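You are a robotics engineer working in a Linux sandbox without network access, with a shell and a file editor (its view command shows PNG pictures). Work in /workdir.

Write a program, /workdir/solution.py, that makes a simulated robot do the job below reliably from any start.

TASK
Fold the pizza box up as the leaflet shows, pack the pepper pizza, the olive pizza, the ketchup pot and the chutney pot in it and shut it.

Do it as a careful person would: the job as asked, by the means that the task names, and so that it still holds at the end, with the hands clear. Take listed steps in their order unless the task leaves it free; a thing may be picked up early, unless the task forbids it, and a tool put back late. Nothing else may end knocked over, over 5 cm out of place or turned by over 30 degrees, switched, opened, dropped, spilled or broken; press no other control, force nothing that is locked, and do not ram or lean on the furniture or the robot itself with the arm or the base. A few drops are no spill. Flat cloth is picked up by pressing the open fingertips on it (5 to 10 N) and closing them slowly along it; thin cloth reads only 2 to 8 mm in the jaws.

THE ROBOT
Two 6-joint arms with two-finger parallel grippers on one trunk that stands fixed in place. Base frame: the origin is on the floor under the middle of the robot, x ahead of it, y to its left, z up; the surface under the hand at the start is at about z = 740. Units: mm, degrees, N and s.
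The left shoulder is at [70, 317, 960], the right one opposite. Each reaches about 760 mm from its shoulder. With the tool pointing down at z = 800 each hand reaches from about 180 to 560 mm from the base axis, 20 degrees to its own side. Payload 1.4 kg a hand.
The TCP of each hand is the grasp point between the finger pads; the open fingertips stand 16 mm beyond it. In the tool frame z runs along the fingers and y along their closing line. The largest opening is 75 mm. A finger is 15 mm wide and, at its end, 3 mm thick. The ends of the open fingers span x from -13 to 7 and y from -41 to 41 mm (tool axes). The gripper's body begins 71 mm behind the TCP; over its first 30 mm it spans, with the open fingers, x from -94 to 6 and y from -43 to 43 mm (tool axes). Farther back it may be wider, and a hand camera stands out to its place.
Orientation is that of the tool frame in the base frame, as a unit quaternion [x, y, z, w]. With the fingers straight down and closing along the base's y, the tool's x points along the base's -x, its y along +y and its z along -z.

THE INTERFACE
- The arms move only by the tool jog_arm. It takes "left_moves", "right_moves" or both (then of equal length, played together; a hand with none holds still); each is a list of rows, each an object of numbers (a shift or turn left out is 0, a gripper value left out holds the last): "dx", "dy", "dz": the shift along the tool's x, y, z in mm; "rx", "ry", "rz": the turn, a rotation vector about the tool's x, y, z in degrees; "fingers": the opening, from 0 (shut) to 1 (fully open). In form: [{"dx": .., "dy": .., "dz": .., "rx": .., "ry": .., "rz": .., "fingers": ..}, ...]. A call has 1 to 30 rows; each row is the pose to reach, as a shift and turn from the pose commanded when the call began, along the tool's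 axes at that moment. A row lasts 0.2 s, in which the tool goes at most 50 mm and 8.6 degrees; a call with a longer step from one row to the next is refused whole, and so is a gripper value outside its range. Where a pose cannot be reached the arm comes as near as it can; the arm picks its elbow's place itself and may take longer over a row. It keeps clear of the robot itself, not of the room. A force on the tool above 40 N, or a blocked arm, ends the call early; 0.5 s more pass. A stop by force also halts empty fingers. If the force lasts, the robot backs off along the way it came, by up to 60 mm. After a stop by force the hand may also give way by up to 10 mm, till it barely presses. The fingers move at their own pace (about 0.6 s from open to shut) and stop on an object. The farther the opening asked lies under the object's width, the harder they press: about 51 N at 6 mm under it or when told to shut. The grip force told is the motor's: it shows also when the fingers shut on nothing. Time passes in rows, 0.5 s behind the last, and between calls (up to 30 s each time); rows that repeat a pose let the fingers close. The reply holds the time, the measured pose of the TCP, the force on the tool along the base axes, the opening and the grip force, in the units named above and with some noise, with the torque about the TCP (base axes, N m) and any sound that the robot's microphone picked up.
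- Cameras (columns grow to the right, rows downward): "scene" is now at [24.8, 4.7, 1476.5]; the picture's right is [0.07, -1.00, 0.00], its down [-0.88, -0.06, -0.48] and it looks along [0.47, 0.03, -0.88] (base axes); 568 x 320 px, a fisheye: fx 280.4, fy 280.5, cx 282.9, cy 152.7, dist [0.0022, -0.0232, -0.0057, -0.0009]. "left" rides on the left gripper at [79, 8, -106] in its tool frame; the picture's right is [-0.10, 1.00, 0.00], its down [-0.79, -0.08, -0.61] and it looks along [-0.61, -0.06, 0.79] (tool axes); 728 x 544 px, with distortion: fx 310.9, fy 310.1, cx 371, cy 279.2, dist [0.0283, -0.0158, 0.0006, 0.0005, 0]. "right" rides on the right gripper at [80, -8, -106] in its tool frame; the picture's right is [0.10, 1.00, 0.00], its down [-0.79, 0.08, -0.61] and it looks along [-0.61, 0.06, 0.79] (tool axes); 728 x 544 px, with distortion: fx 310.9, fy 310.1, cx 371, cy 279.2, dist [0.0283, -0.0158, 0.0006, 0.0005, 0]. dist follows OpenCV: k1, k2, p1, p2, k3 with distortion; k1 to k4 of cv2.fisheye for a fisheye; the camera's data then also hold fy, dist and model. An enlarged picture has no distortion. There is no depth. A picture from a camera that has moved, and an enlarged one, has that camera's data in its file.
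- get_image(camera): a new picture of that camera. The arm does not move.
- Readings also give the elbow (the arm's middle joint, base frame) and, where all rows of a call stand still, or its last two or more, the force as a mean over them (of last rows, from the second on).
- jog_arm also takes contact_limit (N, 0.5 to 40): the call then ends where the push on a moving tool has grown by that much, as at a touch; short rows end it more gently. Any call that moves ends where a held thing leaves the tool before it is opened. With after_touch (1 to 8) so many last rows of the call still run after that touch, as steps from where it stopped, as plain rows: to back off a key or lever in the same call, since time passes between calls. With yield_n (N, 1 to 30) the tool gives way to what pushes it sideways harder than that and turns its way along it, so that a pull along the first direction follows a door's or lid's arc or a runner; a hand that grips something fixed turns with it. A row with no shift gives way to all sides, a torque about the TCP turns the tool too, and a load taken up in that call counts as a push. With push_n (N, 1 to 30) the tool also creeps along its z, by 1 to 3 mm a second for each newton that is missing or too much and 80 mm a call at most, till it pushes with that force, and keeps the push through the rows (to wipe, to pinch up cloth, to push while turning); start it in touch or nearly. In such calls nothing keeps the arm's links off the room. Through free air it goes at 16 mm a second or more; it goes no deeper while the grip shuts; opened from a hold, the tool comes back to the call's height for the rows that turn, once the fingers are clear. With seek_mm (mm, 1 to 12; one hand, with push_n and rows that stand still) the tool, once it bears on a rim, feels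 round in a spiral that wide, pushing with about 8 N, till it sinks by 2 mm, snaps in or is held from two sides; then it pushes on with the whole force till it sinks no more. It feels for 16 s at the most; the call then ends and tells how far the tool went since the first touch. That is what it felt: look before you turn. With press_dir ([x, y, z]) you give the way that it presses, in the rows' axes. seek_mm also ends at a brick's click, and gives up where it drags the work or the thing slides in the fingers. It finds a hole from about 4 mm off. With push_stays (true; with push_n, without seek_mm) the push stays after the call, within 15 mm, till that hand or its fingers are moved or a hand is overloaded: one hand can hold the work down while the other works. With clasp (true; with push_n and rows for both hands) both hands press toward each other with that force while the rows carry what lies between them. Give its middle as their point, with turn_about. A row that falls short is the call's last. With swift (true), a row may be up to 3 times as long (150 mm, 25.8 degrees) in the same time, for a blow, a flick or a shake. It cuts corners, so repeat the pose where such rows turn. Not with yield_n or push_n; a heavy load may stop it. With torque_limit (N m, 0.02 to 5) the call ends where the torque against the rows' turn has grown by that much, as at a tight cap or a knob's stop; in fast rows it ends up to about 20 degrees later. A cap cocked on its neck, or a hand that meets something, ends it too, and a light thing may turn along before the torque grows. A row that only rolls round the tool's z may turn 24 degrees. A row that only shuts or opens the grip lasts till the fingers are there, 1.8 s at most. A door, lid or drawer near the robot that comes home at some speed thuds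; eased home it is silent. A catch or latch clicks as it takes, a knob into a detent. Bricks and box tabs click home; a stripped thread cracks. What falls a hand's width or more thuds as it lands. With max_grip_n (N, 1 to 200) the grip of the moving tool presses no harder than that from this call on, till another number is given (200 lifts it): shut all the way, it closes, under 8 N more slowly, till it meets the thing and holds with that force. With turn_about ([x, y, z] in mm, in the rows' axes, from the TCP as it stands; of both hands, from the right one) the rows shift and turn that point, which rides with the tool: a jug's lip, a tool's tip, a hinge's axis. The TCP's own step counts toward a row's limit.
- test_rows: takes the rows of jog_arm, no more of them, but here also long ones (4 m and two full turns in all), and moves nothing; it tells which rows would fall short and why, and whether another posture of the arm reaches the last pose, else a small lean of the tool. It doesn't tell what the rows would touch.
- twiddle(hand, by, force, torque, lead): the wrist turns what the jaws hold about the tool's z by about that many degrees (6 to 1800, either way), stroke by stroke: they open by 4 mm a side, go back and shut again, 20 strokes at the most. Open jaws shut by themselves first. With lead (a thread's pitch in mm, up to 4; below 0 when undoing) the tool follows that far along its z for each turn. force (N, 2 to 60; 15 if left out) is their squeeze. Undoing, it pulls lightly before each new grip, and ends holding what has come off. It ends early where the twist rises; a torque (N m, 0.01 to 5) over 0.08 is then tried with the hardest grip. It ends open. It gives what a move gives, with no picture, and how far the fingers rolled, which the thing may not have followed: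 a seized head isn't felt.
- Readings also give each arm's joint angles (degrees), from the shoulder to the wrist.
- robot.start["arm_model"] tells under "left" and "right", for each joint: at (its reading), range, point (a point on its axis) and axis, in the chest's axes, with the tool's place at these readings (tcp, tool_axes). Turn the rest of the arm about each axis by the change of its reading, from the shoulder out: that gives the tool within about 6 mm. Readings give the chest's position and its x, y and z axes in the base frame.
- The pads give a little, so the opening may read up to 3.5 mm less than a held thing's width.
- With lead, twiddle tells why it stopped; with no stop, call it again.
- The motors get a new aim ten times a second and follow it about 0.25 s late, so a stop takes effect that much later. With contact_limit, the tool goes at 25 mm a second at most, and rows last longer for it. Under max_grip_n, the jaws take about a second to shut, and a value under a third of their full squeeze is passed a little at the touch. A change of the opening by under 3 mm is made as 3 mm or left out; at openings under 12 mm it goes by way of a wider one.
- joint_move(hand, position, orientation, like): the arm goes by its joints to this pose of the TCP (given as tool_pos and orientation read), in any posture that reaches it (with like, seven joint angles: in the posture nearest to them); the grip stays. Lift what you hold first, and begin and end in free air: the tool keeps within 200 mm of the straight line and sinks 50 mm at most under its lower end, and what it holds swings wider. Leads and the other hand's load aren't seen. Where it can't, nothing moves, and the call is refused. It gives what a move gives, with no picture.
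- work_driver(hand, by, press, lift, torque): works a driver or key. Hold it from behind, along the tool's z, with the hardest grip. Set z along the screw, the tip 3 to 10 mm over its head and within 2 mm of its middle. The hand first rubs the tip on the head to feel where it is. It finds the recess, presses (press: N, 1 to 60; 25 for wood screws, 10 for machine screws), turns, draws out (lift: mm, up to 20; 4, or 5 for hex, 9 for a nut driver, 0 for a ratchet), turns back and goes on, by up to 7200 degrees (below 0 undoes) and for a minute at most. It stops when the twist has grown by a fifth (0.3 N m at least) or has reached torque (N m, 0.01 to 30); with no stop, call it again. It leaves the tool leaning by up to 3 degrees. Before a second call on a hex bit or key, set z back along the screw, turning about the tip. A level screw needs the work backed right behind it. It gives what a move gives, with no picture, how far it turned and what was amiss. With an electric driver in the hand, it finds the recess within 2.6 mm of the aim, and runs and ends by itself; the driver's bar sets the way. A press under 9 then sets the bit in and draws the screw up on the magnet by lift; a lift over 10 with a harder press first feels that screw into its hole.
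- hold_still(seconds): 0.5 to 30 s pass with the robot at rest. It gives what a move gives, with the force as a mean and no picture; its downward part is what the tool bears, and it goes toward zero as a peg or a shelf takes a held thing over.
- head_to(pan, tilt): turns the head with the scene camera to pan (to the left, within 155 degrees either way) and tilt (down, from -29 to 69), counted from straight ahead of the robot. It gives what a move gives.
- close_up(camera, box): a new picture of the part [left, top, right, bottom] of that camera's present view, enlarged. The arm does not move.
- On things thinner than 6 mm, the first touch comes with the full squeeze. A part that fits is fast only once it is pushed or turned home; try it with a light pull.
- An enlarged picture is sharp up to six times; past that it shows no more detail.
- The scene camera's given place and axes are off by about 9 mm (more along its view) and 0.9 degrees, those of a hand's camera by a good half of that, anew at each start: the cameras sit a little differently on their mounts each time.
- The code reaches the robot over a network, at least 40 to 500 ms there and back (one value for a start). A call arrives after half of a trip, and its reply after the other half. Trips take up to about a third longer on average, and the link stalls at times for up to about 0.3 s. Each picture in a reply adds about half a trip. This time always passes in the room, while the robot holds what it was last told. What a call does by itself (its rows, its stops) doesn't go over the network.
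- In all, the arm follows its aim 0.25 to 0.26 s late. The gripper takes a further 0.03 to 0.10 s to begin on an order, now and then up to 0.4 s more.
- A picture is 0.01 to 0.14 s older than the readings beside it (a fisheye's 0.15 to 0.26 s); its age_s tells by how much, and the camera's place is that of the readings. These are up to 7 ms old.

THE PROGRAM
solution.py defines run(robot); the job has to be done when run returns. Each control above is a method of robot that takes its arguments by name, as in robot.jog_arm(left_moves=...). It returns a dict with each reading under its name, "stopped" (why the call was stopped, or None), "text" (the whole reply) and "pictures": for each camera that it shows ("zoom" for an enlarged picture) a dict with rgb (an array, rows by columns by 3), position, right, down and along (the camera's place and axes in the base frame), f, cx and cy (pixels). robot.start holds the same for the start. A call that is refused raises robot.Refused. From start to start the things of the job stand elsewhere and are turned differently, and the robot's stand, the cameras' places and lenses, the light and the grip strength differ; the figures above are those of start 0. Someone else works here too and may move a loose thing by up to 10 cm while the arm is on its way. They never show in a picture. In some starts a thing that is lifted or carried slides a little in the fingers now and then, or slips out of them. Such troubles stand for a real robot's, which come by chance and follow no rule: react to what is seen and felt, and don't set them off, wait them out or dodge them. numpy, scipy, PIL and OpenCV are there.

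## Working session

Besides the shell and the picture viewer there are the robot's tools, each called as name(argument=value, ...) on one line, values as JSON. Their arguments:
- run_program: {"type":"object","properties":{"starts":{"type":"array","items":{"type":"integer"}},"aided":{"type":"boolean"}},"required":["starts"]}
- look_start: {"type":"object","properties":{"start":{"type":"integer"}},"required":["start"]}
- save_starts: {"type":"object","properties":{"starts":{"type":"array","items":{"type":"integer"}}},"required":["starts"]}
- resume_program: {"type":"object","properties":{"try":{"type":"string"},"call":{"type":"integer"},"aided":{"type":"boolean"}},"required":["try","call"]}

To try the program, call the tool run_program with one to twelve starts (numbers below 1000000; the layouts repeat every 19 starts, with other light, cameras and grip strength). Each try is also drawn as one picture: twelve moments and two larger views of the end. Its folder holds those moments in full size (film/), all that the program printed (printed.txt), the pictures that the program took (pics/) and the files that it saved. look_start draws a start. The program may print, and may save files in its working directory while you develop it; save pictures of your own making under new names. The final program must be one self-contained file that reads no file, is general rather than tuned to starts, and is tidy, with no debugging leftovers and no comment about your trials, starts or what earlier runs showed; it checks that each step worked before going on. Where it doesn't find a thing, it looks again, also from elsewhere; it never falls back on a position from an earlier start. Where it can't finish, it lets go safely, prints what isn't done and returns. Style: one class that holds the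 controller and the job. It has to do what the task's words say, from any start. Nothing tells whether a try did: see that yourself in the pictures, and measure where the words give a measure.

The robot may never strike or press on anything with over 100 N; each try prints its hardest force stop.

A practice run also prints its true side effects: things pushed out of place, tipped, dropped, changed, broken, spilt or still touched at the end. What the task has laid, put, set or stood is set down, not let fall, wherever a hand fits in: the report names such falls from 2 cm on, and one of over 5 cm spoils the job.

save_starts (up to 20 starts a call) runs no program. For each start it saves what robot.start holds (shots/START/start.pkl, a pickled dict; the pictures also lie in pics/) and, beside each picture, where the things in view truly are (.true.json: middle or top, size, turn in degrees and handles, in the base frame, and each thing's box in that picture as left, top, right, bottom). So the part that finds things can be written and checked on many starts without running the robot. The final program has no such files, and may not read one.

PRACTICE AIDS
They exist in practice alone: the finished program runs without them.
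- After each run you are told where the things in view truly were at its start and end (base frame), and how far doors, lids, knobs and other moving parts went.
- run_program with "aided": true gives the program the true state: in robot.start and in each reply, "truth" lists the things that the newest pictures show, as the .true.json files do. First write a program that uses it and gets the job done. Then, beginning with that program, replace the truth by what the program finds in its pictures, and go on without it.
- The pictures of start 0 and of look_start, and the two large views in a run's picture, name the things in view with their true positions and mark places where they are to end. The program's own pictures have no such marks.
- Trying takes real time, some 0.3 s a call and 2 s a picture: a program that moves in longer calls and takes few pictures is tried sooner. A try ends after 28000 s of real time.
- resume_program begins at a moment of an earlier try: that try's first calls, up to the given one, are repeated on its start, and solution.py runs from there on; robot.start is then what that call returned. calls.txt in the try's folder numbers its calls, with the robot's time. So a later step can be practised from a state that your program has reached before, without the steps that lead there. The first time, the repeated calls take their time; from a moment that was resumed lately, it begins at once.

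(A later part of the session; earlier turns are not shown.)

```bash
cd /workdir && ls && cat mk.sh final.sh && wc -l src/*.py && cat src/i_shut.py
```

```text
__pycache__
dev
final.sh
final_latest.py
mk.sh
pics
runs
shots
solution.py
src
src_ctx10
src_ctx11
src_ctx12
src_ctx13
src_ctx13a
src_ctx14
src_ctx15
src_ctx16a
src_ctx16b
src_ctx17
src_ctx17b
src_ctx18
src_ctx18b
src_ctx19
src_ctx8
src_ctx9
start0
tmp
#!/bin/bash
# mk.sh experiment.py [state.pkl] : builds a development solution.py
cd /workdir; cat src/[a-w]*.py src/x_dev.py dev/base1.py > solution.py
if [ -n "$2" ]; then python -c "
import base64,zlib,sys; print('BLOB=%r'%base64.b64encode(zlib.compress(open('$2','rb').read())).decode())" >> solution.py; else echo "BLOB=None" >> solution.py; fi
cat $1 >> solution.py; python -m py_compile solution.py
#!/bin/bash
# builds the final solution.py from src
cd /workdir; cat src/[a-w]*.py src/w_run.txt > tmp/plain.py; python tmp/wrap.py tmp/plain.py solution.py; python -m py_compile solution.py; cp solution.py final_latest.py; wc -l solution.py
   185 src/a_head.py
   327 src/b_arm.py
    98 src/c1_pictures.py
   146 src/c2_survey.py
   148 src/c3_calibrate.py
    99 src/c4_box.py
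    98 src/d_plan.py
   197 src/e_fold.py
   173 src/f_straddle.py
   127 src/g_slide.py
   205 src/h_pack.py
   175 src/i_shut.py
   408 src/j_job.py
    53 src/x_dev.py
  2439 total

    # ---------------------------------------------------------------- shutting

    def lid_pose(self, way, wall, lid, reach):
        """The place of the shut fingertips and the tool's axes that push the lid so far from its crease."""
        swing = wall + lid
        back = np.interp(swing, [0, 60, 100, 130], [way['back'], 46, 46, 38])
        axes = self.tool_axes(-Y, back, way['lean'], way['flip'])
        x = np.interp(reach, [60, 150], [np.clip(way['x'], -30, 30), way['x']])
        on_face, corner = (self.on_panel('lid', (x, 146.7 + s, -2), back_wall=wall, lid=lid) for s in (reach, 184))
        if swing < 62:
            return corner + (184 - reach) * self.tool_axes(-Y, back - 14)[:, 2], axes
        return on_face, axes

    def shut_options(self):
        """Ways to lift the lid by its far edge, to push the back wall upright and the lid down."""
        path = [(0, 0, 184), (5, 35, 160), (6, 72, 125), (0, 78, 3), (90, 40, 3)]
        options = []
        for x, lean, flip, back in itertools.product(range(-60, 61, 30), range(-36, 37, 12), (1, -1), (44, 34, 24)):
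            way = dict(x=x, lean=lean, flip=flip, back=back)
            places, axes = zip(*[self.lid_pose(way, *stage) for stage in path])
            options.append(self.option(np.array([axes[0], axes[0], *axes]), [places[0] + vec(0, 34, 60), places[0] + vec(0, 23, 14), *places], 0,
                                       cost=(lean / 45) ** 2 + (x / 55) ** 2 + ((44 - back) / 15) ** 2, foot=places[0], **way))
        return options

    def wall_options(self):
        """Ways to hold the front wall."""
        return [self.option(self.tool_axes(Y, 0, lean, flip), [(x, -93.2, 95), (x, -93.2, 20)], 34, cost=(lean / 45) ** 2 + abs(x) / 100,
                            spot=vec(x, -93.2, 20), lean=lean, flip=flip)
                for x, lean, flip in itertools.product((-30, 0, 30), range(-36, 37, 12), (1, -1))]

    def hold_wall(self, hold):
        hand, place = hold['hand'], hold['spot']
        self.settle(hand, self.stroke(hold, place + 44 * Z))
        self.settle(hand, self.stroke(hold, place), 10)
        self.move({hand: [self.stroke(hold, place, opening=0)]}, rest=5, max_grip_n=60)

    def brace(self, hold, place, force):
        return self.stroke(hold, place, force * Y, 0, self.tool_axes(Y, -force / 3, hold['lean'], hold['flip']))

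    def raise_lid(self, way, hold):
        """Lifts a flat lid by its far edge till it stays up a little; then gets under it and down to its crease."""
        hand, flat = way['hand'], self.angles['back wall'] + self.angles['lid'] < 14
        self.expect(17, back_wall=31, lid=28)

        def push(wall, lid, reach, shift=(0, 0, 0), force=(0, 0, 0)):
            place, axes = self.lid_pose(way, wall, lid, reach)
            return self.stroke(way, place + shift, force, axes=axes)

        def go(start, end, count=6, step=12):
            self.move({hand: [push(*stage) for stage in np.linspace(start, end, count)[1:]]}, step)

        low = 8 * abs(cos_sin(way['lean'])[1])
        self.move({hand: [push(0, 0, 184, (0, 33, 36))]})
        self.settle(hand, push(0, 0, 184, (0, 18, 9 + low)), 8)
        held = self.felt(hold)
        if flat:
            place, borne = self.touch_down(way, [push(0, 0, 184, (0, 13, height)) for height in np.arange(4 + low, -3, -2)])
            ground = (place[2] + 1.5 + borne / 11) * Z
            self.move({hand: [push(0, 0, 184, ground + (0, off, 2)) for off in (13, 5)] + [push(0, 0, 184, ground, (0, -force, -2)) for force in (0, 3, 6, 9)],
                       hold['hand']: [self.brace(hold, held + force * Y, force) for force in (0, 0, 0, 2, 4, 6)]}, 4)
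            stages = (0, 0, 8), (1, 3, 7), (3, 12, 6), (5, 40, 5), (6, 68, 4)
            for first, last in zip(stages, stages[1:]):
                rows = [push(wall, lid, 184, ground, (0, -force * cos_sin(wall + lid - 12)[0], -force * cos_sin(wall + lid - 12)[1]))
                        for wall, lid, force in np.linspace(first, last, 7)[1:]]
                self.move({hand: rows, hold['hand']: [self.brace(hold, held + (last[2] - 4) * Y, last[2] - 2)]}, 10)
            self.call('hold_still', seconds=5)
            go((6, 64, 186), (3, 36, 188))
            go((3, 36, 188), (0, 10, 204))
        else:
            self.move({hand: [push(0, 10, 204)]})
        go((0, 10, 204), (1, 12, 154), step=8)
        go((1, 12, 154), (5, 35, 152))
        go((5, 35, 152), (6, 54, 145))
        go((6, 56, 145), (5, 70, 110))
        go((5, 70, 110), (0, 58, 34), 4)
        self.settle(hand, push(0, 78, 3, (0, 9, 5)), 8)
        self.move({hand: [push(0, 78, 3, (0, 7, -3)), push(0, 78, 3, (0, -1, -3))]}, 4)
        self.push_wall(way, hold, held)

    def push_wall(self, way, hold, held):
        hand, x = way['hand'], np.clip(way['x'], -30, 30)
        shift = np.maximum((self.felt(way) - self.lid_pose(way, 0, 78, 2)[0]) * [0, 1, 1], [0, -20, 0])

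        def push(wall, inward, lift):
            c, s = cos_sin(wall)
            place = vec(x, 96.6 + 53.5 * c + 1.5 * s, 1.5 + (53.5 - 4 * s) * s)
            return self.stroke(way, place + shift, vec(0, -inward * c - lift * s, lift * c - inward * s), axes=self.lid_pose(way, wall, 40, 0)[1])

        self.move({hand: [push(0, force, 0) for force in (4, 8, 11)], hold['hand']: [self.brace(hold, held, force) for force in (4, 8, 11)]}, 5)
        for part in np.array_split(np.linspace(0, 54, 18), 3):
            self.move({hand: [push(wall, 11 - wall / 14, min(2 + wall / 3, 6)) for wall in part]}, 5)
        self.move({hand: [push(wall, 7 - (wall - 54) / 9, 6) for wall in np.linspace(57, 88, 10)]}, 5)
        self.call('hold_still', seconds=10)
        self.move({hand: [push(wall, 0, 0) for wall in (75, 60, 45)] + [self.stroke(way, vec(x, 200, 40) + shift, axes=self.lid_pose(way, 45, 0, 0)[1])],
                   hold['hand']: [self.stroke(hold, held, opening=0)]}, 8)
        self.move({hold['hand']: [self.stroke(hold, held + height * Z) for height in (0, 0, 0, 75)]}, 10, max_grip_n=200)

    def lid_angles(self, swing):
        """How the back wall and the lid share a swing, pushed from where they rest."""
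        wall, lid = self.angles['back wall'], self.angles['lid']
        wall = np.interp(swing, [min(wall + lid, 140), 143, 153], [min(wall, 85), 85, 90])
        return {'back wall': wall, 'lid': swing - wall}

    def on_lid(self, x, swing, back, depth):
        """The place of a fingertip that lies on the lid, or leans over it, so far beyond its far edge."""
        return self.on_panel('lid', (x, 329.5, -1), **self.lid_angles(swing)) - depth * vec(0, *cos_sin(max(swing, 90 - back)))

    def tuck_options(self):
        """Ways to lower the lid with one finger and to tuck its flap in with the other."""
        rest, options = self.angles['back wall'] + self.angles['lid'], []
        edge = np.array([self.on_panel('flap', (x, 371.4, 0)) for x in range(-80, 81, 10)])
        for x, lean, flip, back in itertools.product((-25, 0, 25), range(-30, 31, 10), (1, -1), (16, 0, -18, -36, -46)):
            start = self.on_lid(x, rest, back, 21) + 17 * vec(0, *cos_sin(max(-back, 0)))
            axes = [self.tool_axes(-Y, tilt, lean, flip) for tilt in (back, back, 0, -14, 10)]
            places = [start + 55 * Z, start, self.on_lid(x, 160, 0, 23), self.on_lid(x, 172, 0, 73), self.on_lid(x, 180, 0, 65)]
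            option = self.option(axes, places, OPEN, -flip, (lean / 35) ** 2 + abs(x) / 60 + (16 - back) / 45 + (back < -40),
                                 x=x, lean=lean, flip=flip, back=back, alone=2)
            option['cost'] += max(10 - box_distance((edge - option['tcp'][1]) @ axes[1], *PALM).min(), 0) / 10
            options.append(option)
        return options

    def post_options(self):
        """Ways to stand the shut fingers on the table, against the back wall."""
        return [self.option(self.tool_axes(-Y, 17, lean, flip), [(0, 135, 80), (0, 107, 0)], 0, cost=(lean / 40) ** 2,
                            spot=vec(0, 107, 0), foot=vec(0, 107, 0), lean=lean, flip=flip)
                for lean, flip in itertools.product(range(-30, 31, 10), (1, -1))]

    def shut_lid(self, way, post):
        """Lowers the lid and tucks its flap in. The finger slides outward along the lid at first: that draws the
        back wall up, so that the wings pass over the back ears."""
        hand, x, rest = way['hand'], way['x'], self.angles['back wall'] + self.angles['lid']

        def tool(back):
            return self.tool_axes(-Y, back, way['lean'], way['flip'])

        def lower(swing, back, depth, down=0.0, shift=(0, 0, 0)):
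            return self.stroke(way, self.on_lid(x, swing, back, depth) + shift, -down * Z, axes=tool(back))

        def tuck(swing, flap, reach, back, force):
            place = self.on_panel('flap', (x, 329.5 + reach, 0), flap=flap, **self.lid_angles(swing))
            return self.stroke(dict(way, finger=way['flip']), place, force * Y, OPEN, tool(back))

        def go(stroke, first, last, count, step):
            self.move({hand: [stroke(*stage) for stage in np.linspace(first, last, count)]}, step)

        leaning, past = max(way['back'], -36), max(126, rest + 4)
        behind = 17 * vec(0, *cos_sin(max(-way['back'], 0)))
        self.settle(hand, lower(rest, way['back'], 21, shift=behind + 45 * Z))
        self.move({hand: [lower(rest, way['back'], 21, shift=behind)]}, 15)
        go(lower, (rest, way['back'], 21), (past, leaning, 12), 8, 10)
        go(lower, (past, leaning, 12, 1), (145, leaning, 17, 1), 4, 10)
        go(lower, (145, leaning, 17, 1.5), (160, 0, 23, 1.5), 5, 8)
        self.expect(3, back_wall=88)
        self.expect(25, lid=70)
        self.expect(16, flap=self.angles['flap'] - 5)
        self.glance(way)
        if self.angles['lid'] < 52 or self.reading[hand + '_gripper_force'] > 8:
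            raise Trouble('the lid has not come down freely')
        spot = post['spot'] + x * X
        self.travel(post['hand'], self.stroke(post, spot + vec(0, 28, 80)))
        self.settle(post['hand'], self.stroke(post, spot + vec(0, 14, 14)))
        self.press(dict(post, spot=spot))
        flare = np.clip(self.angles['flap'], 10, 72)
        level = 19 - np.degrees(np.arcsin(36 * cos_sin(flare)[1] / OPEN))
        self.move({hand: [lower(161, level + 7, 22, 1.5), tuck(161, flare, 36, level + 2, 0)]}, 6)
        go(tuck, (160.5, flare + 4, 36, level - 4, 1), (161, 85, 36, -9, 3.5), 6, 6)
        go(tuck, (161, 85, 36, -9, 3.5), (163, 101, 33, -7, 5), 4, 6)
        go(tuck, (163, 101, 33, -7, 5), (168, 100, 30, -6, 5), 4, 5)
        go(tuck, (168, 100, 30, -6, 5), (172, 100, 28, -10, 5), 4, 5)
        go(tuck, (172, 100, 28, -10, 5), (171, 80, 28, -9, 0), 4, 6)
        go(lower, (172, -4, 65, 2), (172, 10, 65, 2), 3, 6)
        go(lower, (175, 10, 65, 4), (180, 10, 65, 8), 3, 4)
        self.move({hand: [lower(180, 10, 65, shift=height * Z) for height in (0, 15, 70)]}, 12)
        self.let_up(post)
```

```bash
cd /workdir && cat src/a_head.py src/j_job.py
```

```text
"""Folds a pizza box from its flat blank, packs two pizzas and two pots into it and shuts it.

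Lengths are mm and angles degrees. The box frame has its origin on the table under the middle of the
base, x toward the box's right side, y toward its lid and z up.
"""
import collections
import itertools
import re

import cv2
import numpy as np
from scipy.ndimage import grey_erosion, map_coordinates
from scipy.optimize import least_squares
from scipy.spatial.transform import Rotation

HANDS = ('left', 'right')
OTHER = {'left': 'right', 'right': 'left'}
TABLE = 740.0
X, Y, Z = np.eye(3)

# The arms: six joints each, the left one mirrored.
MIRROR = {'left': -1, 'right': 1}
JOINT_MIN = np.array([-148.0, -88, 24, -88, 2, -118])
JOINT_MAX = np.array([173.0, 118, 175, 88, 178, 118])
STIFFNESS = np.array([300.0, 380, 300, 13, 14, 11])  # N m / rad
UPPER_ARM, FOREARM, WRIST, ELBOW_BEND = 264.0, 252.3, 73.8, 13.77
WRIST_TO_TCP = np.array([44.0, 0, 166.5])
OPEN, TIP = 75.0, 16.0
PARKED = np.array([-75.0, 0, 95, 85, 90, 0])
PLATFORM = np.array([[-120.0, -395, 797], [167, 395, 885]])
# Balls that fill a finger (x, y beyond its pad, z, radius) and the rest of the hand (x, y, z, radius).
FINGER_BALLS = np.array([[0, 3, 0, 4], [-18, 3, 0, 4], [-2, 7, -19, 8], [-36, 7, -19, 8], [-8, 14, -44, 14],
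                         [-40, 14, -44, 14], [-72, 14, -44, 14], [-15, 16, -66, 20], [-72, 16, -66, 20.0]])
HAND_BALLS = np.array([[-44, 0, -88, 45], [-44, 0, -125, 38], [-44, 0, -166, 42], [82, 0, -115, 26],
                       [42, 0, -125, 16], [5, 0, -130, 16.0]])
PALM = np.array([[-94.0, -43, -110], [6, 43, -71]])
LINK_RADII = np.array([46.0, 40, 42, 38, 38, 40, 48, 52, 45, 45])
# The further room that each ball needs between the two arms.
ARM_MARGINS = np.r_[np.zeros(2 * len(FINGER_BALLS) + len(HAND_BALLS)), 0, 0, 10, 10, 10, 10, 20, 25, 28, 28]


def mirrored(outline):
    return [(-x, y) for x, y in outline[::-1]]


def symmetric(half):
    return half + mirrored(half)


# The blank. Each panel: its parent, a point on its crease, the axis it folds about, its outline.
PANELS = {
    'base': (None, None, None, symmetric([(101.6, -96.6), (101.6, 96.6)])),
    'front wall': ('base', (0, -96.6), -X, symmetric([(102.4, -146.6), (102.4, -96.6)])),
    'wall top': ('front wall', (0, -146.6), -X, symmetric([(98, -153.3), (98, -146.6)])),
    'inner wall': ('wall top', (0, -153.3), -X, symmetric(
        [(37.6, -199.3), (40.7, -202.6), (71.2, -202.6), (73.7, -199.3), (94.9, -199.3), (97.7, -153.3)])),
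    'back wall': ('base', (0, 96.6), X, symmetric([(101.5, 96.6), (101.5, 146.7)])),
    'lid': ('back wall', (0, 146.7), X, symmetric([(97.1, 146.7), (97.1, 329.5)])),
    'flap': ('lid', (0, 329.5), X, symmetric([(92, 329.5), (80.3, 371.4)])),
}
SIDES = {'right': 1, 'left': -1}
for _side, _sign in SIDES.items():
    _flip = list if _sign > 0 else mirrored
    PANELS.update({
        f'{_side} side': ('base', (_sign * 101.6, 0), -_sign * Y, _flip(
            [(101.6, -93.1), (151.5, -93.1), (151.5, 93.1), (101.6, 93.1)])),
        f'{_side} front ear': (f'{_side} side', (0, -93.1), -X, _flip(
            [(104.8, -93.1), (104.8, -151.8), (138.3, -151.8), (148.8, -133), (148.8, -93.1)])),
        f'{_side} back ear': (f'{_side} side', (0, 93.1), X, _flip(
            [(105, 93.1), (149.2, 93.1), (149.2, 130), (139.3, 149.5), (105, 149.5)])),
        f'{_side} wing': ('lid', (_sign * 97.1, 0), -_sign * Y, _flip(
            [(97.1, 153), (104.8, 154.2), (112.9, 159.3), (122, 168.8), (131.2, 182), (139.3, 198.3),
             (139.3, 306), (97.1, 322.8)])),
    })
SLOT = [(37.2, -92), (74.5, -92), (74.5, -87), (37.2, -87)]
CARD = 3.0
# How far each kind of panel is overbent, the angle at which it should then rest, and the least that will do.
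BENDS = {'side': (157, 90, 86), 'flap': (116, 54, 42), 'wing': (170, 94, 92)}
# The angles that the front wall holds once its tabs are in their slots.
LOCKED = {'front wall': 90, 'wall top': 84, 'inner wall': 96, 'left front ear': 90, 'right front ear': 90, 'left side': 90, 'right side': 90}
# The steepest tilt of a hand that stands on the card.
TILT = 38.0
# What goes into the box, and where; the tray that it comes on.
PLACES = {'pepper pizza': (-24, 42), 'olive pizza': (-24, -30), 'ketchup pot': (59, 42), 'chutney pot': (59, -30)}
SIZES = {'pizza': (114, 52, 22), 'pot': (46, 46, 32), 'tray': (150, 300, 14)}
FLOOR = 4.0
# The least force by which a thing is held: a pizza keeps a dent from 7 N on.
GRIPS = {'pizza': 3.2, 'pot': 6.0}
TRIES = 7
HEAD_POSES = (-8, 62), (-14, 60), (-30, 58), (12, 58), (-8, 62)
# The least likeness by which a pizza or a pot is known in a picture.
LIKENESS = 0.3
LEANS = range(-30, 31, 10)
# The room that the folded box takes with its lid laid back.
OPEN_BOX = np.array([[-104.0, -99, 0], [104, 360, 53]])
# The steps in x, y and turn by which slides of the box are planned.
LATTICE = np.array([20, 20, 7.5])
# What has to lie on the table.
BORNE = np.array([[-50, -50, 0], [50, -50, 0], [-50, 100, 0], [50, 100, 0], [0, 300, 0.0]])


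def vec(*values):
    return np.array(values, float)


def unit(v):
    return v / (np.linalg.norm(v, axis=-1, keepdims=True) + 1e-12)


def turn(vector):
    """Rotation matrices of rotation vectors in degrees."""
    v = np.radians(np.asarray(vector, float))
    return Rotation.from_rotvec(v.reshape(-1, 3)).as_matrix().reshape(v.shape + (3,))


def turn_vector(matrix):
    return np.degrees(Rotation.from_matrix(matrix.reshape(-1, 3, 3)).as_rotvec()).reshape(matrix.shape[:-1])


def about(axis, angle):
    """Rotation matrices about the axis number 0, 1 or 2."""
    a = np.radians(angle)
    m = np.zeros(np.shape(a) + (3, 3))
    i, j = (axis + 1) % 3, (axis + 2) % 3
    m[..., axis, axis] = 1
    m[..., i, i] = m[..., j, j] = np.cos(a)
    m[..., j, i] = np.sin(a)
    m[..., i, j] = -m[..., j, i]
    return m


def apply(matrix, v):
    return (matrix @ np.asarray(v, float)[..., None])[..., 0]


def cos_sin(angle):
    return np.cos(np.radians(angle)), np.sin(np.radians(angle))


def inside(outline, points):
    a = np.asarray(outline, float)
    b = np.roll(a, -1, 0)
    x, y = points[..., :1], points[..., 1:2]
    crossing = a[:, 0] + (y - a[:, 1]) * (b[:, 0] - a[:, 0]) / (b[:, 1] - a[:, 1] + 1e-12)
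    return (((a[:, 1] > y) != (b[:, 1] > y)) & (x < crossing)).sum(-1) % 2 == 1


def box_distance(points, low, high):
    """Signed distance from an upright box."""
    d = np.maximum(low - points, points - high)
    return np.linalg.norm(np.maximum(d, 0), axis=-1) + np.minimum(d.max(-1), 0)


class Trouble(Exception):
    """A step did not work out."""


class PizzaBoxJob:
    """The controller of both arms and the job."""

    def __init__(self, robot):
        self.robot = robot
        self.reading = robot.start
        self.aim = {hand: self.read_pose(hand) for hand in HANDS}
        self.heard = ''
        self.adrift = {hand: True for hand in HANDS}
        self.opening = {hand: OPEN for hand in HANDS}
        self.offsets = {camera: np.zeros(6) for camera in HANDS + ('scene',)}
        self.trim = {hand: np.zeros(6) for hand in HANDS}
        self.mounts = {camera: np.zeros(6) for camera in HANDS + ('scene',)}
        self.random = np.random.default_rng(0)
        self.palette = {}
        self.overview = self.table = self.box = None
        self.angles = {name: 0.0 for name in PANELS if name != 'base'}
        self.doubts = {name: 0.0 for name in self.angles}
        self.locked, self.home, self.undone = False, None, ['find the blank']
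        self.sides = list(SIDES)
        self.tries = collections.Counter()
        self.shunned = []
        self.obstacles = {}
        self.things = {}
        self.borders = self.border_points()
        self.rim = [column[self.borders[3] == 0] for column in self.borders[:3]]
        self.outlines = [np.vstack([np.linspace(a, b, 1 + int(np.linalg.norm(a - b) / 40), endpoint=False) for a, b in zip(outline, np.roll(outline, -1, 0))])
                         for outline in (np.array(panel[3]) for panel in PANELS.values())]

    # ---------------------------------------------------------------- keeping track

    def set_box(self, pose):
        """Notes a new place of the box and of what is in it, and where the tray belongs if the box may touch it."""
        packed = {name: self.relative(place, self.box) for name, place in self.things.items() if name not in self.loose_things()}
        self.box = pose[:3]
        self.things.update({name: self.absolute(place, self.box) for name, place in packed.items()})
        if self.home is None and self.card_distance(self.in_box(self.tray_outline(self.things['tray'])), self.angles).min() < 25:
            self.home = self.things['tray']

    def expect(self, doubt, **angles):
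        """Notes at what angles a stroke should have left some creases, and how unsure that is."""
        for key, angle in angles.items():
            self.angles[key.replace('_', ' ')], self.doubts[key.replace('_', ' ')] = angle, doubt

    def expect_between(self, name, low, high):
        self.expect((high - low) / 4, **{name: (low + high) / 2})

    def search_box(self, view, doubt, slack):
        """Fits the box to a view with all creases in some doubt, first widely and then near the best place."""
        known, doubts = self.box, {name: max(value, slack * (name not in LOCKED or not self.locked)) for name, value in self.doubts.items()}
        self.box = self.fit_box(view, doubts, doubt)[0][:3]
        fit = self.fit_box(view, doubts)
        self.box = known
        return fit

    def box_fits(self):
        """Fits of the box to ever wider searches, at last from a hand."""
        points = self.in_room(self.shape_points(self.angles))
        for margin, doubt in ((45, 30), (150, 100)):
            view = self.picture('scene', np.vstack([points + margin * shift for shift in (X + Y, -X - Y, X - Y + Z)]))
            if margin < 100:
                yield self.fit_box(view, self.doubts)
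            yield self.search_box(view, doubt, doubt / 12)
        yield self.search_box(view, 30, 22)
        yield self.search_box(self.look_from_above(self.box), 100, 25)

    def look(self):
        """Parks the arms and sees where the box stands and how far it is folded."""
        self.park(*HANDS)
        fits = []
        for fit in self.box_fits():
            fits.append(fit)
            pose, angles, score = max(fits, key=lambda fit: fit[2])
            if score > 77 - len(fits):
                break
        if score < 50:
            raise Trouble('the box is not to be seen')
        self.angles = angles
        self.set_box(pose)
        self.doubts = {name: min(doubt, 2) for name, doubt in self.doubts.items()}
        if (self.angles['right wing'] > 80 or self.home is not None) and self.angles['back wall'] < 30:
            self.look_at_things()
        elif self.home is not None:
            self.look_at_tray()
        if self.angles['back wall'] + self.angles['lid'] > 160 and self.contents_show():
            self.expect_open()
            raise Trouble('the lid is still open')

    def contents_show(self):
        view = self.picture('scene', self.grid(self.box, 150, 150, 20).reshape(-1, 3))
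        return sum(self.find_thing(view, name, self.box, 90, {})[1] > 1.5 * LIKENESS for name in PLACES) > 1

    def expect_open(self):
        """Notes that the lid has sprung back."""
        self.expect(16, back_wall=58, lid=48)
        self.expect(22, flap=42)

    def look_from_above(self, place):
        """A picture of a place on the table from the hand that gets the best view of it."""
        count, views = 2000, []
        axes = turn(self.random.uniform(-45, 45, (count, 3)) * [1, 1, 0]) @ about(2, self.random.uniform(-180, 180, count)) @ np.diag([-1.0, 1, -1])
        away = self.random.uniform(260, 460, count)
        places = vec(*place[:2], TABLE) - apply(axes, vec(80, 0, -106) + away[:, None] * vec(-0.4, 0, 0.92))
        for hand in HANDS:
            q = self.solve(hand, places, axes)
            free = (self.joint_margin(hand, q) > 8) & (self.clearance(hand, q, OPEN) > 60) & (places[:, 2] > TABLE + 130)
            views += [(far - 500 * (tool @ vec(0.4, 0, -0.92))[2], hand, posture) for far, tool, posture in zip(away[free], axes[free], q[free])]
        if not views:
            raise Trouble('no hand can look there')
        _, hand, posture = min(views, key=lambda view: view[0])
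        self.travel(hand, np.r_[posture, OPEN], rest=2)
        view = self.picture(hand)
        self.park(hand)
        return view

    def glance(self, way, most=35):
        """Sees the box from the hand that is about to work on it. Believes a shift only up to so much."""
        view = self.picture(way['hand'])
        pose, angles, score = self.fit_box(view, self.doubts)
        if score < 62:
            pose, angles, score = max((pose, angles, score + 4), self.fit_box(view, self.doubts, 35), key=lambda fit: fit[2])
        if score < 48 or (abs(pose[:3] - self.box) > [35, 35, 14]).any():
            raise Trouble('the box is not as it was')
        self.angles.update({name: angles[name] for name, doubt in self.doubts.items() if doubt > 3})
        way['frame'] = np.clip(pose, np.r_[self.box, 0] - most, np.r_[self.box, 0] + most)
        self.set_box(way['frame'])

    def view_around(self, pose, reach):
        """A picture of the table around a pose, with the middle and the reach of a search in it."""
        return self.picture('scene', self.grid(pose, reach + 30, reach + 30, 20).reshape(-1, 3)), pose, reach

    def look_at_tray(self):
        tray = self.things['tray']
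        view = self.view_around(tray, 190)[0]
        pose, score = self.find_tray(view, tray, 120)
        if score < 0.12:
            pose, score = self.find_tray(self.picture('scene'), tray, 400)
        if score > 0.12:
            self.things['tray'] = np.r_[pose[:2], tray[2] + (pose[2] - tray[2] + 90) % 180 - 90]
        return view

    def thing_views(self):
        """Ever wider views for the pizzas and the pots, at last from a hand."""
        view, pose = self.look_at_tray(), self.things['tray']
        yield [(view, pose, 190), self.view_around(self.box, 120)]
        yield [self.view_around(middle[:2] + shift, 150) for middle in (pose, self.box) for shift in itertools.product((-140, 140), repeat=2)]
        for middle in (pose, self.box):
            yield [(self.look_from_above(middle), middle, 190)]

    def look_at_things(self):
        """Finds the tray, the pizzas and the pots."""
        found = {}
        for views in self.thing_views():
            for name in PLACES:
                if name not in found:
                    pose, score = max((self.find_thing(view, name, middle, reach, found) for view, middle, reach in views), key=lambda fit: fit[1])
                    found.update({name: pose} if score > LIKENESS else {})
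            self.things.update(found)
            if len(found) == len(PLACES):
                return
        raise Trouble(f'not to be seen: {", ".join(name for name in PLACES if name not in found)}')

    # ---------------------------------------------------------------- the job

    def arrange(self, works, holds=None, shapes=()):
        """Chooses hands and postures for a step, the more freely the oftener it has been tried.
        Slides the box first where that makes the step easier."""
        spread = 0.4 * max(self.tries[self.undone[0]] - 1, 0)
        works = [dict(option, cost=option['cost'] + spread * self.random.uniform(-0.5, 0.5)) for option in works]
        for attempt in range(4):
            cost, _, way, hold = self.choose(works, holds, self.box[None], np.zeros(1))
            if attempt < 3 and not self.stands_well(shapes):
                cost = np.inf
            if cost < 1.5 + attempt or attempt == 3:
                break
            least, place, _, _ = self.choose(works, holds, *self.placements(*shapes))
            if least >= cost - 0.2 or abs(place - self.box).max() < 1:
                break
            self.slide(place)
            self.look()
        if way is None:
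            raise Trouble('no hand can get at it')
        return way, hold

    def approach(self, way, most=35):
        """Brings a hand over its work and looks from there."""
        place = way['tcp'][0] + way['axes'][0] @ vec(0, way['finger'] * way['opening'] / 2, TIP)
        self.travel(way['hand'], self.stroke(way, place), rest=2)
        self.glance(way, most)

    def let_go(self):
        """Opens the hands a little and lifts them off their work, setting them more upright on the way.
        Later plans shun the postures in which that was needed."""
        for hand in HANDS:
            if abs(self.aimed_joints(hand) - PARKED).max() > 8:
                self.shunned.append((hand, self.joints(hand)))
                self.trim[hand], tip, axes = np.zeros(6), self.fingertip(hand), self.pose(hand)[1]
                righting = 30 * np.cross(axes[:, 2], -Z)
                opening = min(self.reading[hand + '_grip_width'] + 14, OPEN)
                for heights in ((0,), (0, 0, 0), (15, 40, 70)):
                    points = [self.waypoint(hand, tip + height * Z, turn(righting * height / 70) @ axes, opening) for height in heights]
                    self.play({hand: self.rows_through(hand, points, 20)}, max_grip_n=200)
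                    self.anchor(hand)

    def bend(self, name, enough=None):
        """Overbends a panel, stroke by stroke, till it stays up. Its first strokes are short ones.
        A posture in which the panel doesn't rise costs more from then on."""
        most, enough = BENDS[name.split()[-1]][0], enough or BENDS[name.split()[-1]][1]
        way, _ = self.arrange([dict(option, cost=option['cost'] + 3 * self.tries[name, option['lean'], option['flip']])
                               for option in self.straddle_options(name)])
        self.doubts[name] = max(self.doubts[name], 10)
        self.approach(way)
        start, first, last_strokes, reached = self.box, self.angles[name], 2, 0
        for dip, firmer in zip((0.2, 0.2, 0.8, 0.2, -0.4, 0.2, 1.3, 0.2, 0.8, 0.2), (0, 4, 6, 6, 6, 0, 6, 7, 7, 7)):
            before = self.angles[name]
            last_strokes -= before > max(enough - 12, 30)
            if before >= enough or last_strokes < 0 or np.linalg.norm(self.box - start) > 25:
                break
            goal = most if before > 31 or before > 24 and reached > 69 else 52 + 0.8 * before
            self.expect_between(name, before - 8, 0.6 * goal + 4)
            reached = self.straddle(way, before, goal, dip, firmer * (before < 12))
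            self.expect_between(name, before - 8, max(0.6 * reached + 4, before + 4) + 6 * (reached > 140))
            for ear in self.angles:
                if PANELS[ear][0] == name and reached > 140:
                    self.expect_between(ear, -50, 4)
            self.glance(way)
        self.doubts[name] = 4
        self.tries[name, way['lean'], way['flip']] += int(self.angles[name] < np.clip(first + 4, 12, enough - 2))
        self.move({way['hand']: [self.stroke(way, self.felt(way) + 45 * Z, axes=way['axes'][2])]}, 20)

    def side_options(self, name):
        inward = self.crease_of(name)[1][0]
        spots = [(x * inward, y, cost) for x, cost in ((-15, 0), (15, 0), (40, 0.5)) for y in (-62, 0, 62)]
        return self.swing_options(name), self.hold_options(spots, self.angles)

    def fold_side(self, name):
        """Starts a side with one hand. Then one hand holds the base down and the other overbends the side."""
        if self.angles[name] < 12:
            self.bend(name, 14)
            if self.angles[name] < 12:
                return
            self.park(*HANDS)
        try:
            way, hold = self.arrange(*self.side_options(name))
        except Trouble:
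            if self.angles[name] > 55:
                raise
            return self.bend(name, 60)
        self.doubts[name] = max(self.doubts[name], 10)
        self.approach(hold)
        self.press(hold, 4 * way['push'])
        self.approach(way)
        start = self.angles[name]
        self.expect_between(name, start - 8, 102)
        for ear in self.angles:
            if PANELS[ear][0] == name:
                self.expect_between(ear, -55, 4)
        self.swing_side(way, start, BENDS['side'][0])
        self.glance(way)
        self.doubts[name] = 4
        self.let_up(hold)

    def turn_ear(self, ear):
        spots = [(x, y, 0) for x in (-55, 0, 55) for y in (-55, 0, 60)]
        way, hold = self.arrange(self.ear_options(ear), self.hold_options(spots, self.angles))
        self.approach(hold)
        self.press(hold)
        self.doubts[ear] = max(self.doubts[ear], 12)
        self.approach(way)
        self.fold_ear(way, ear)
        self.let_up(hold)

    def roll_front(self):
        standing = self.angles['front wall'] > 84
        spots = [(x, y, cost) for x in (-55, 0, 55) for y, cost in ((25, 0), (48, 0.1), (68, 0.9))]
        way, hold = self.arrange(self.front_options(), self.hold_options(spots, self.angles))
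        self.approach(hold)
        self.press(hold, 6 * Y)
        self.approach(way)
        for push in (14, 18, 11, 16, None):
            if self.angles['front wall'] > 20:
                break
            if push is None:
                raise Trouble('the front wall stays flat')
            self.lift_front(way, push)
            self.glance(way)
        self.heard = ''
        self.fold_inner_wall(way)
        self.seat_tabs(way)
        self.locked = 'click' in self.heard or standing and self.tries['lock the front wall'] > 2
        if self.locked:
            self.expect(0, **LOCKED)
        self.let_up(hold)

    def is_packed(self, name):
        """Whether a thing lies near its place in the box, clear of the ways of the wings, the flap and the back wall."""
        x, y, angle = self.relative(self.things[name], self.box)
        half = vec(*SIZES[name.split()[-1]][:2]) / 2
        if name.endswith('pizza'):
            half = abs(about(2, angle)[:2, :2]) @ (half - 5) + 5
        return np.hypot(x - PLACES[name][0], y - PLACES[name][1]) < 18 and abs(x) + half[0] < 89 and -72 < y - half[1] and y + half[1] < 89

    def pack(self, name):
        """Puts a thing into the box, after bringing the box and the tray within one hand's reach."""
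        for attempt in range(3):
            cost, way, goal = self.plan_carry(name)
            if cost < 1.5 + attempt or attempt == 2:
                break
            least, box, tray = self.plan_packing([name] + [other for other in PLACES if other != name and not self.is_packed(other)])
            if not np.isfinite(least) or abs(np.r_[box - self.box, tray - self.things['tray']]).max() < 1:
                break
            if abs(box - self.box).max() > 1:
                self.slide(box)
                self.look()
            if abs(tray - self.things['tray']).max() > 1:
                self.draw_tray(tray)
            self.look()
        if not np.isfinite(cost):
            raise Trouble('no hand can get at it')
        self.carry(name, way, goal)

    def tray_is_home(self):
        if self.home is None:
            return True
        off = self.things['tray'] - self.home
        return np.linalg.norm(off[:2]) < min(20 + 6 * self.tries['put the tray back'], 42) and abs(off[2]) < 14

    def raise_back(self):
        shapes = [{**self.angles, 'lid': angle} for angle in (15, 30, 50, 75)]
        way, hold = self.arrange(self.shut_options(), self.wall_options(), shapes)
        self.approach(hold)
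        self.hold_wall(hold)
        self.approach(way, 4)
        self.raise_lid(way, hold)

    def shut(self):
        way, post = self.arrange(self.tuck_options(), self.post_options(), [self.angles])
        self.doubts.update({'back wall': 6, 'lid': 6})
        self.approach(way)
        try:
            self.shut_lid(way, post)
        except Trouble:
            self.expect_open()
            raise
        self.expect(20, back_wall=80)
        self.expect(30, lid=90, flap=85)

    def press_lid(self):
        """Presses the tucked lid down on the walls."""
        spots = [self.on_panel('lid', (x, 290, 0)) for x in (-40, 0, 40)]
        options = [self.option(about(2, roll) @ self.tool_axes(Y, 0, lean), [spot + 60 * Z, spot], 0, cost=(lean / 40) ** 2 + abs(spot[0]) / 80, spot=spot)
                   for spot, roll, lean in itertools.product(spots, range(0, 360, 45), (-25, 0, 25))]
        way, _ = self.arrange(options)
        self.approach(way)
        hand, spot = way['hand'], way['spot']
        self.settle(hand, self.stroke(way, spot + 14 * Z))
        self.move({hand: [self.stroke(way, vec(*spot[:2], 53), -force * Z) for force in (0, 5, 9)]}, 4, rest=5)
        self.move({hand: [self.stroke(way, spot + height * Z) for height in (0, 60)]}, 12)
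        self.expect(8, lid=self.angles['lid'], back_wall=self.angles['back wall'])

    def get_ready(self):
        for hand in HANDS:
            q = self.aimed_joints(hand)
            self.move({hand: [np.r_[q[0], PARKED[1:5], q[5], OPEN], np.r_[PARKED, OPEN]]}, 45)
        for pan, tilt in HEAD_POSES:
            self.call('head_to', pan=pan, tilt=tilt)
            self.call('hold_still', seconds=0.5)
            try:
                self.calibrate()
                self.look_at_things()
                break
            except Trouble as trouble:
                print(f'find the blank: {trouble}')
                self.park(*HANDS)
        else:
            raise Trouble('the things of the job are not all to be seen')
        places = self.placements()
        self.sides.sort(key=lambda side: self.choose(*self.side_options(f'{side} side'), *places)[0]
                        + self.choose(self.straddle_options(f'{side} side'), None, *places)[0])

    def steps(self):
        """The steps of the job in their order: what to do, whether it is done, and how to do it.
        A thing that can't be got at waits till its neighbours are packed."""
        angles = self.angles
        raised, swing = angles['back wall'] > 30, angles['back wall'] + angles['lid']

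        def eased(what, by):
            return by * max(self.tries[what] - 1, 0)

        def bend(name, settled):
            what, step = f'fold the {name}', self.fold_side if name.endswith('side') else self.bend
            return what, settled or angles[name] > BENDS[name.split()[-1]][2] - eased(what, 2), step, name

        def ears(end, settled):
            return [(f'turn in the {ear}', settled or angles[ear] > 72, self.turn_ear, ear) for ear in (f'left {end} ear', f'right {end} ear')]

        sides = [bend(f'{side} side', self.locked or angles[f'{side} front ear'] > 30) for side in self.sides]
        goods = sorted(PLACES, key=lambda name: self.tries[f'pack the {name}'] // 2)
        return [*sides, *ears('front', self.locked), ('lock the front wall', self.locked, self.roll_front),
                *ears('back', raised or len(self.loose_things()) < len(self.things)), *[bend(name, raised) for name in ('flap', 'left wing', 'right wing')],
                *[(f'pack the {name}', raised or self.is_packed(name), self.pack, name) for name in goods],
                ('put the tray back', self.tray_is_home(), self.draw_tray, self.home),
                ('raise the back wall', angles['back wall'] > max(38 - eased('raise the back wall', 3), 30), self.raise_back),
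                ('shut the lid', swing > 160, self.shut),
                ('press the lid home', swing > 177 - 2 * self.tries['press the lid home'], self.press_lid)]

    def work(self):
        """Looks, takes the first step that isn't done and looks again, till all are done."""
        while True:
            what = 'see the box'
            try:
                self.look()
                left = [step for step in self.steps() if not step[1]]
                self.undone = [step[0] for step in left]
                if not left:
                    return
                what, _, step, *arguments = left[0]
                if self.tries[what] < TRIES:
                    step(*arguments)
            except Trouble as trouble:
                print(f'{what}: {trouble}')
                self.let_go()
            else:
                self.shunned = []
            self.tries[what] += 1
            if self.tries[what] > TRIES:
                return

    def do_job(self):
        try:
            self.get_ready()
            self.work()
        except (Trouble, self.robot.Refused) as trouble:
            print(trouble)
            self.let_go()
        print('Not done: ' + '; '.join(self.undone) if self.undone else 'The box is folded, packed and shut.')
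```

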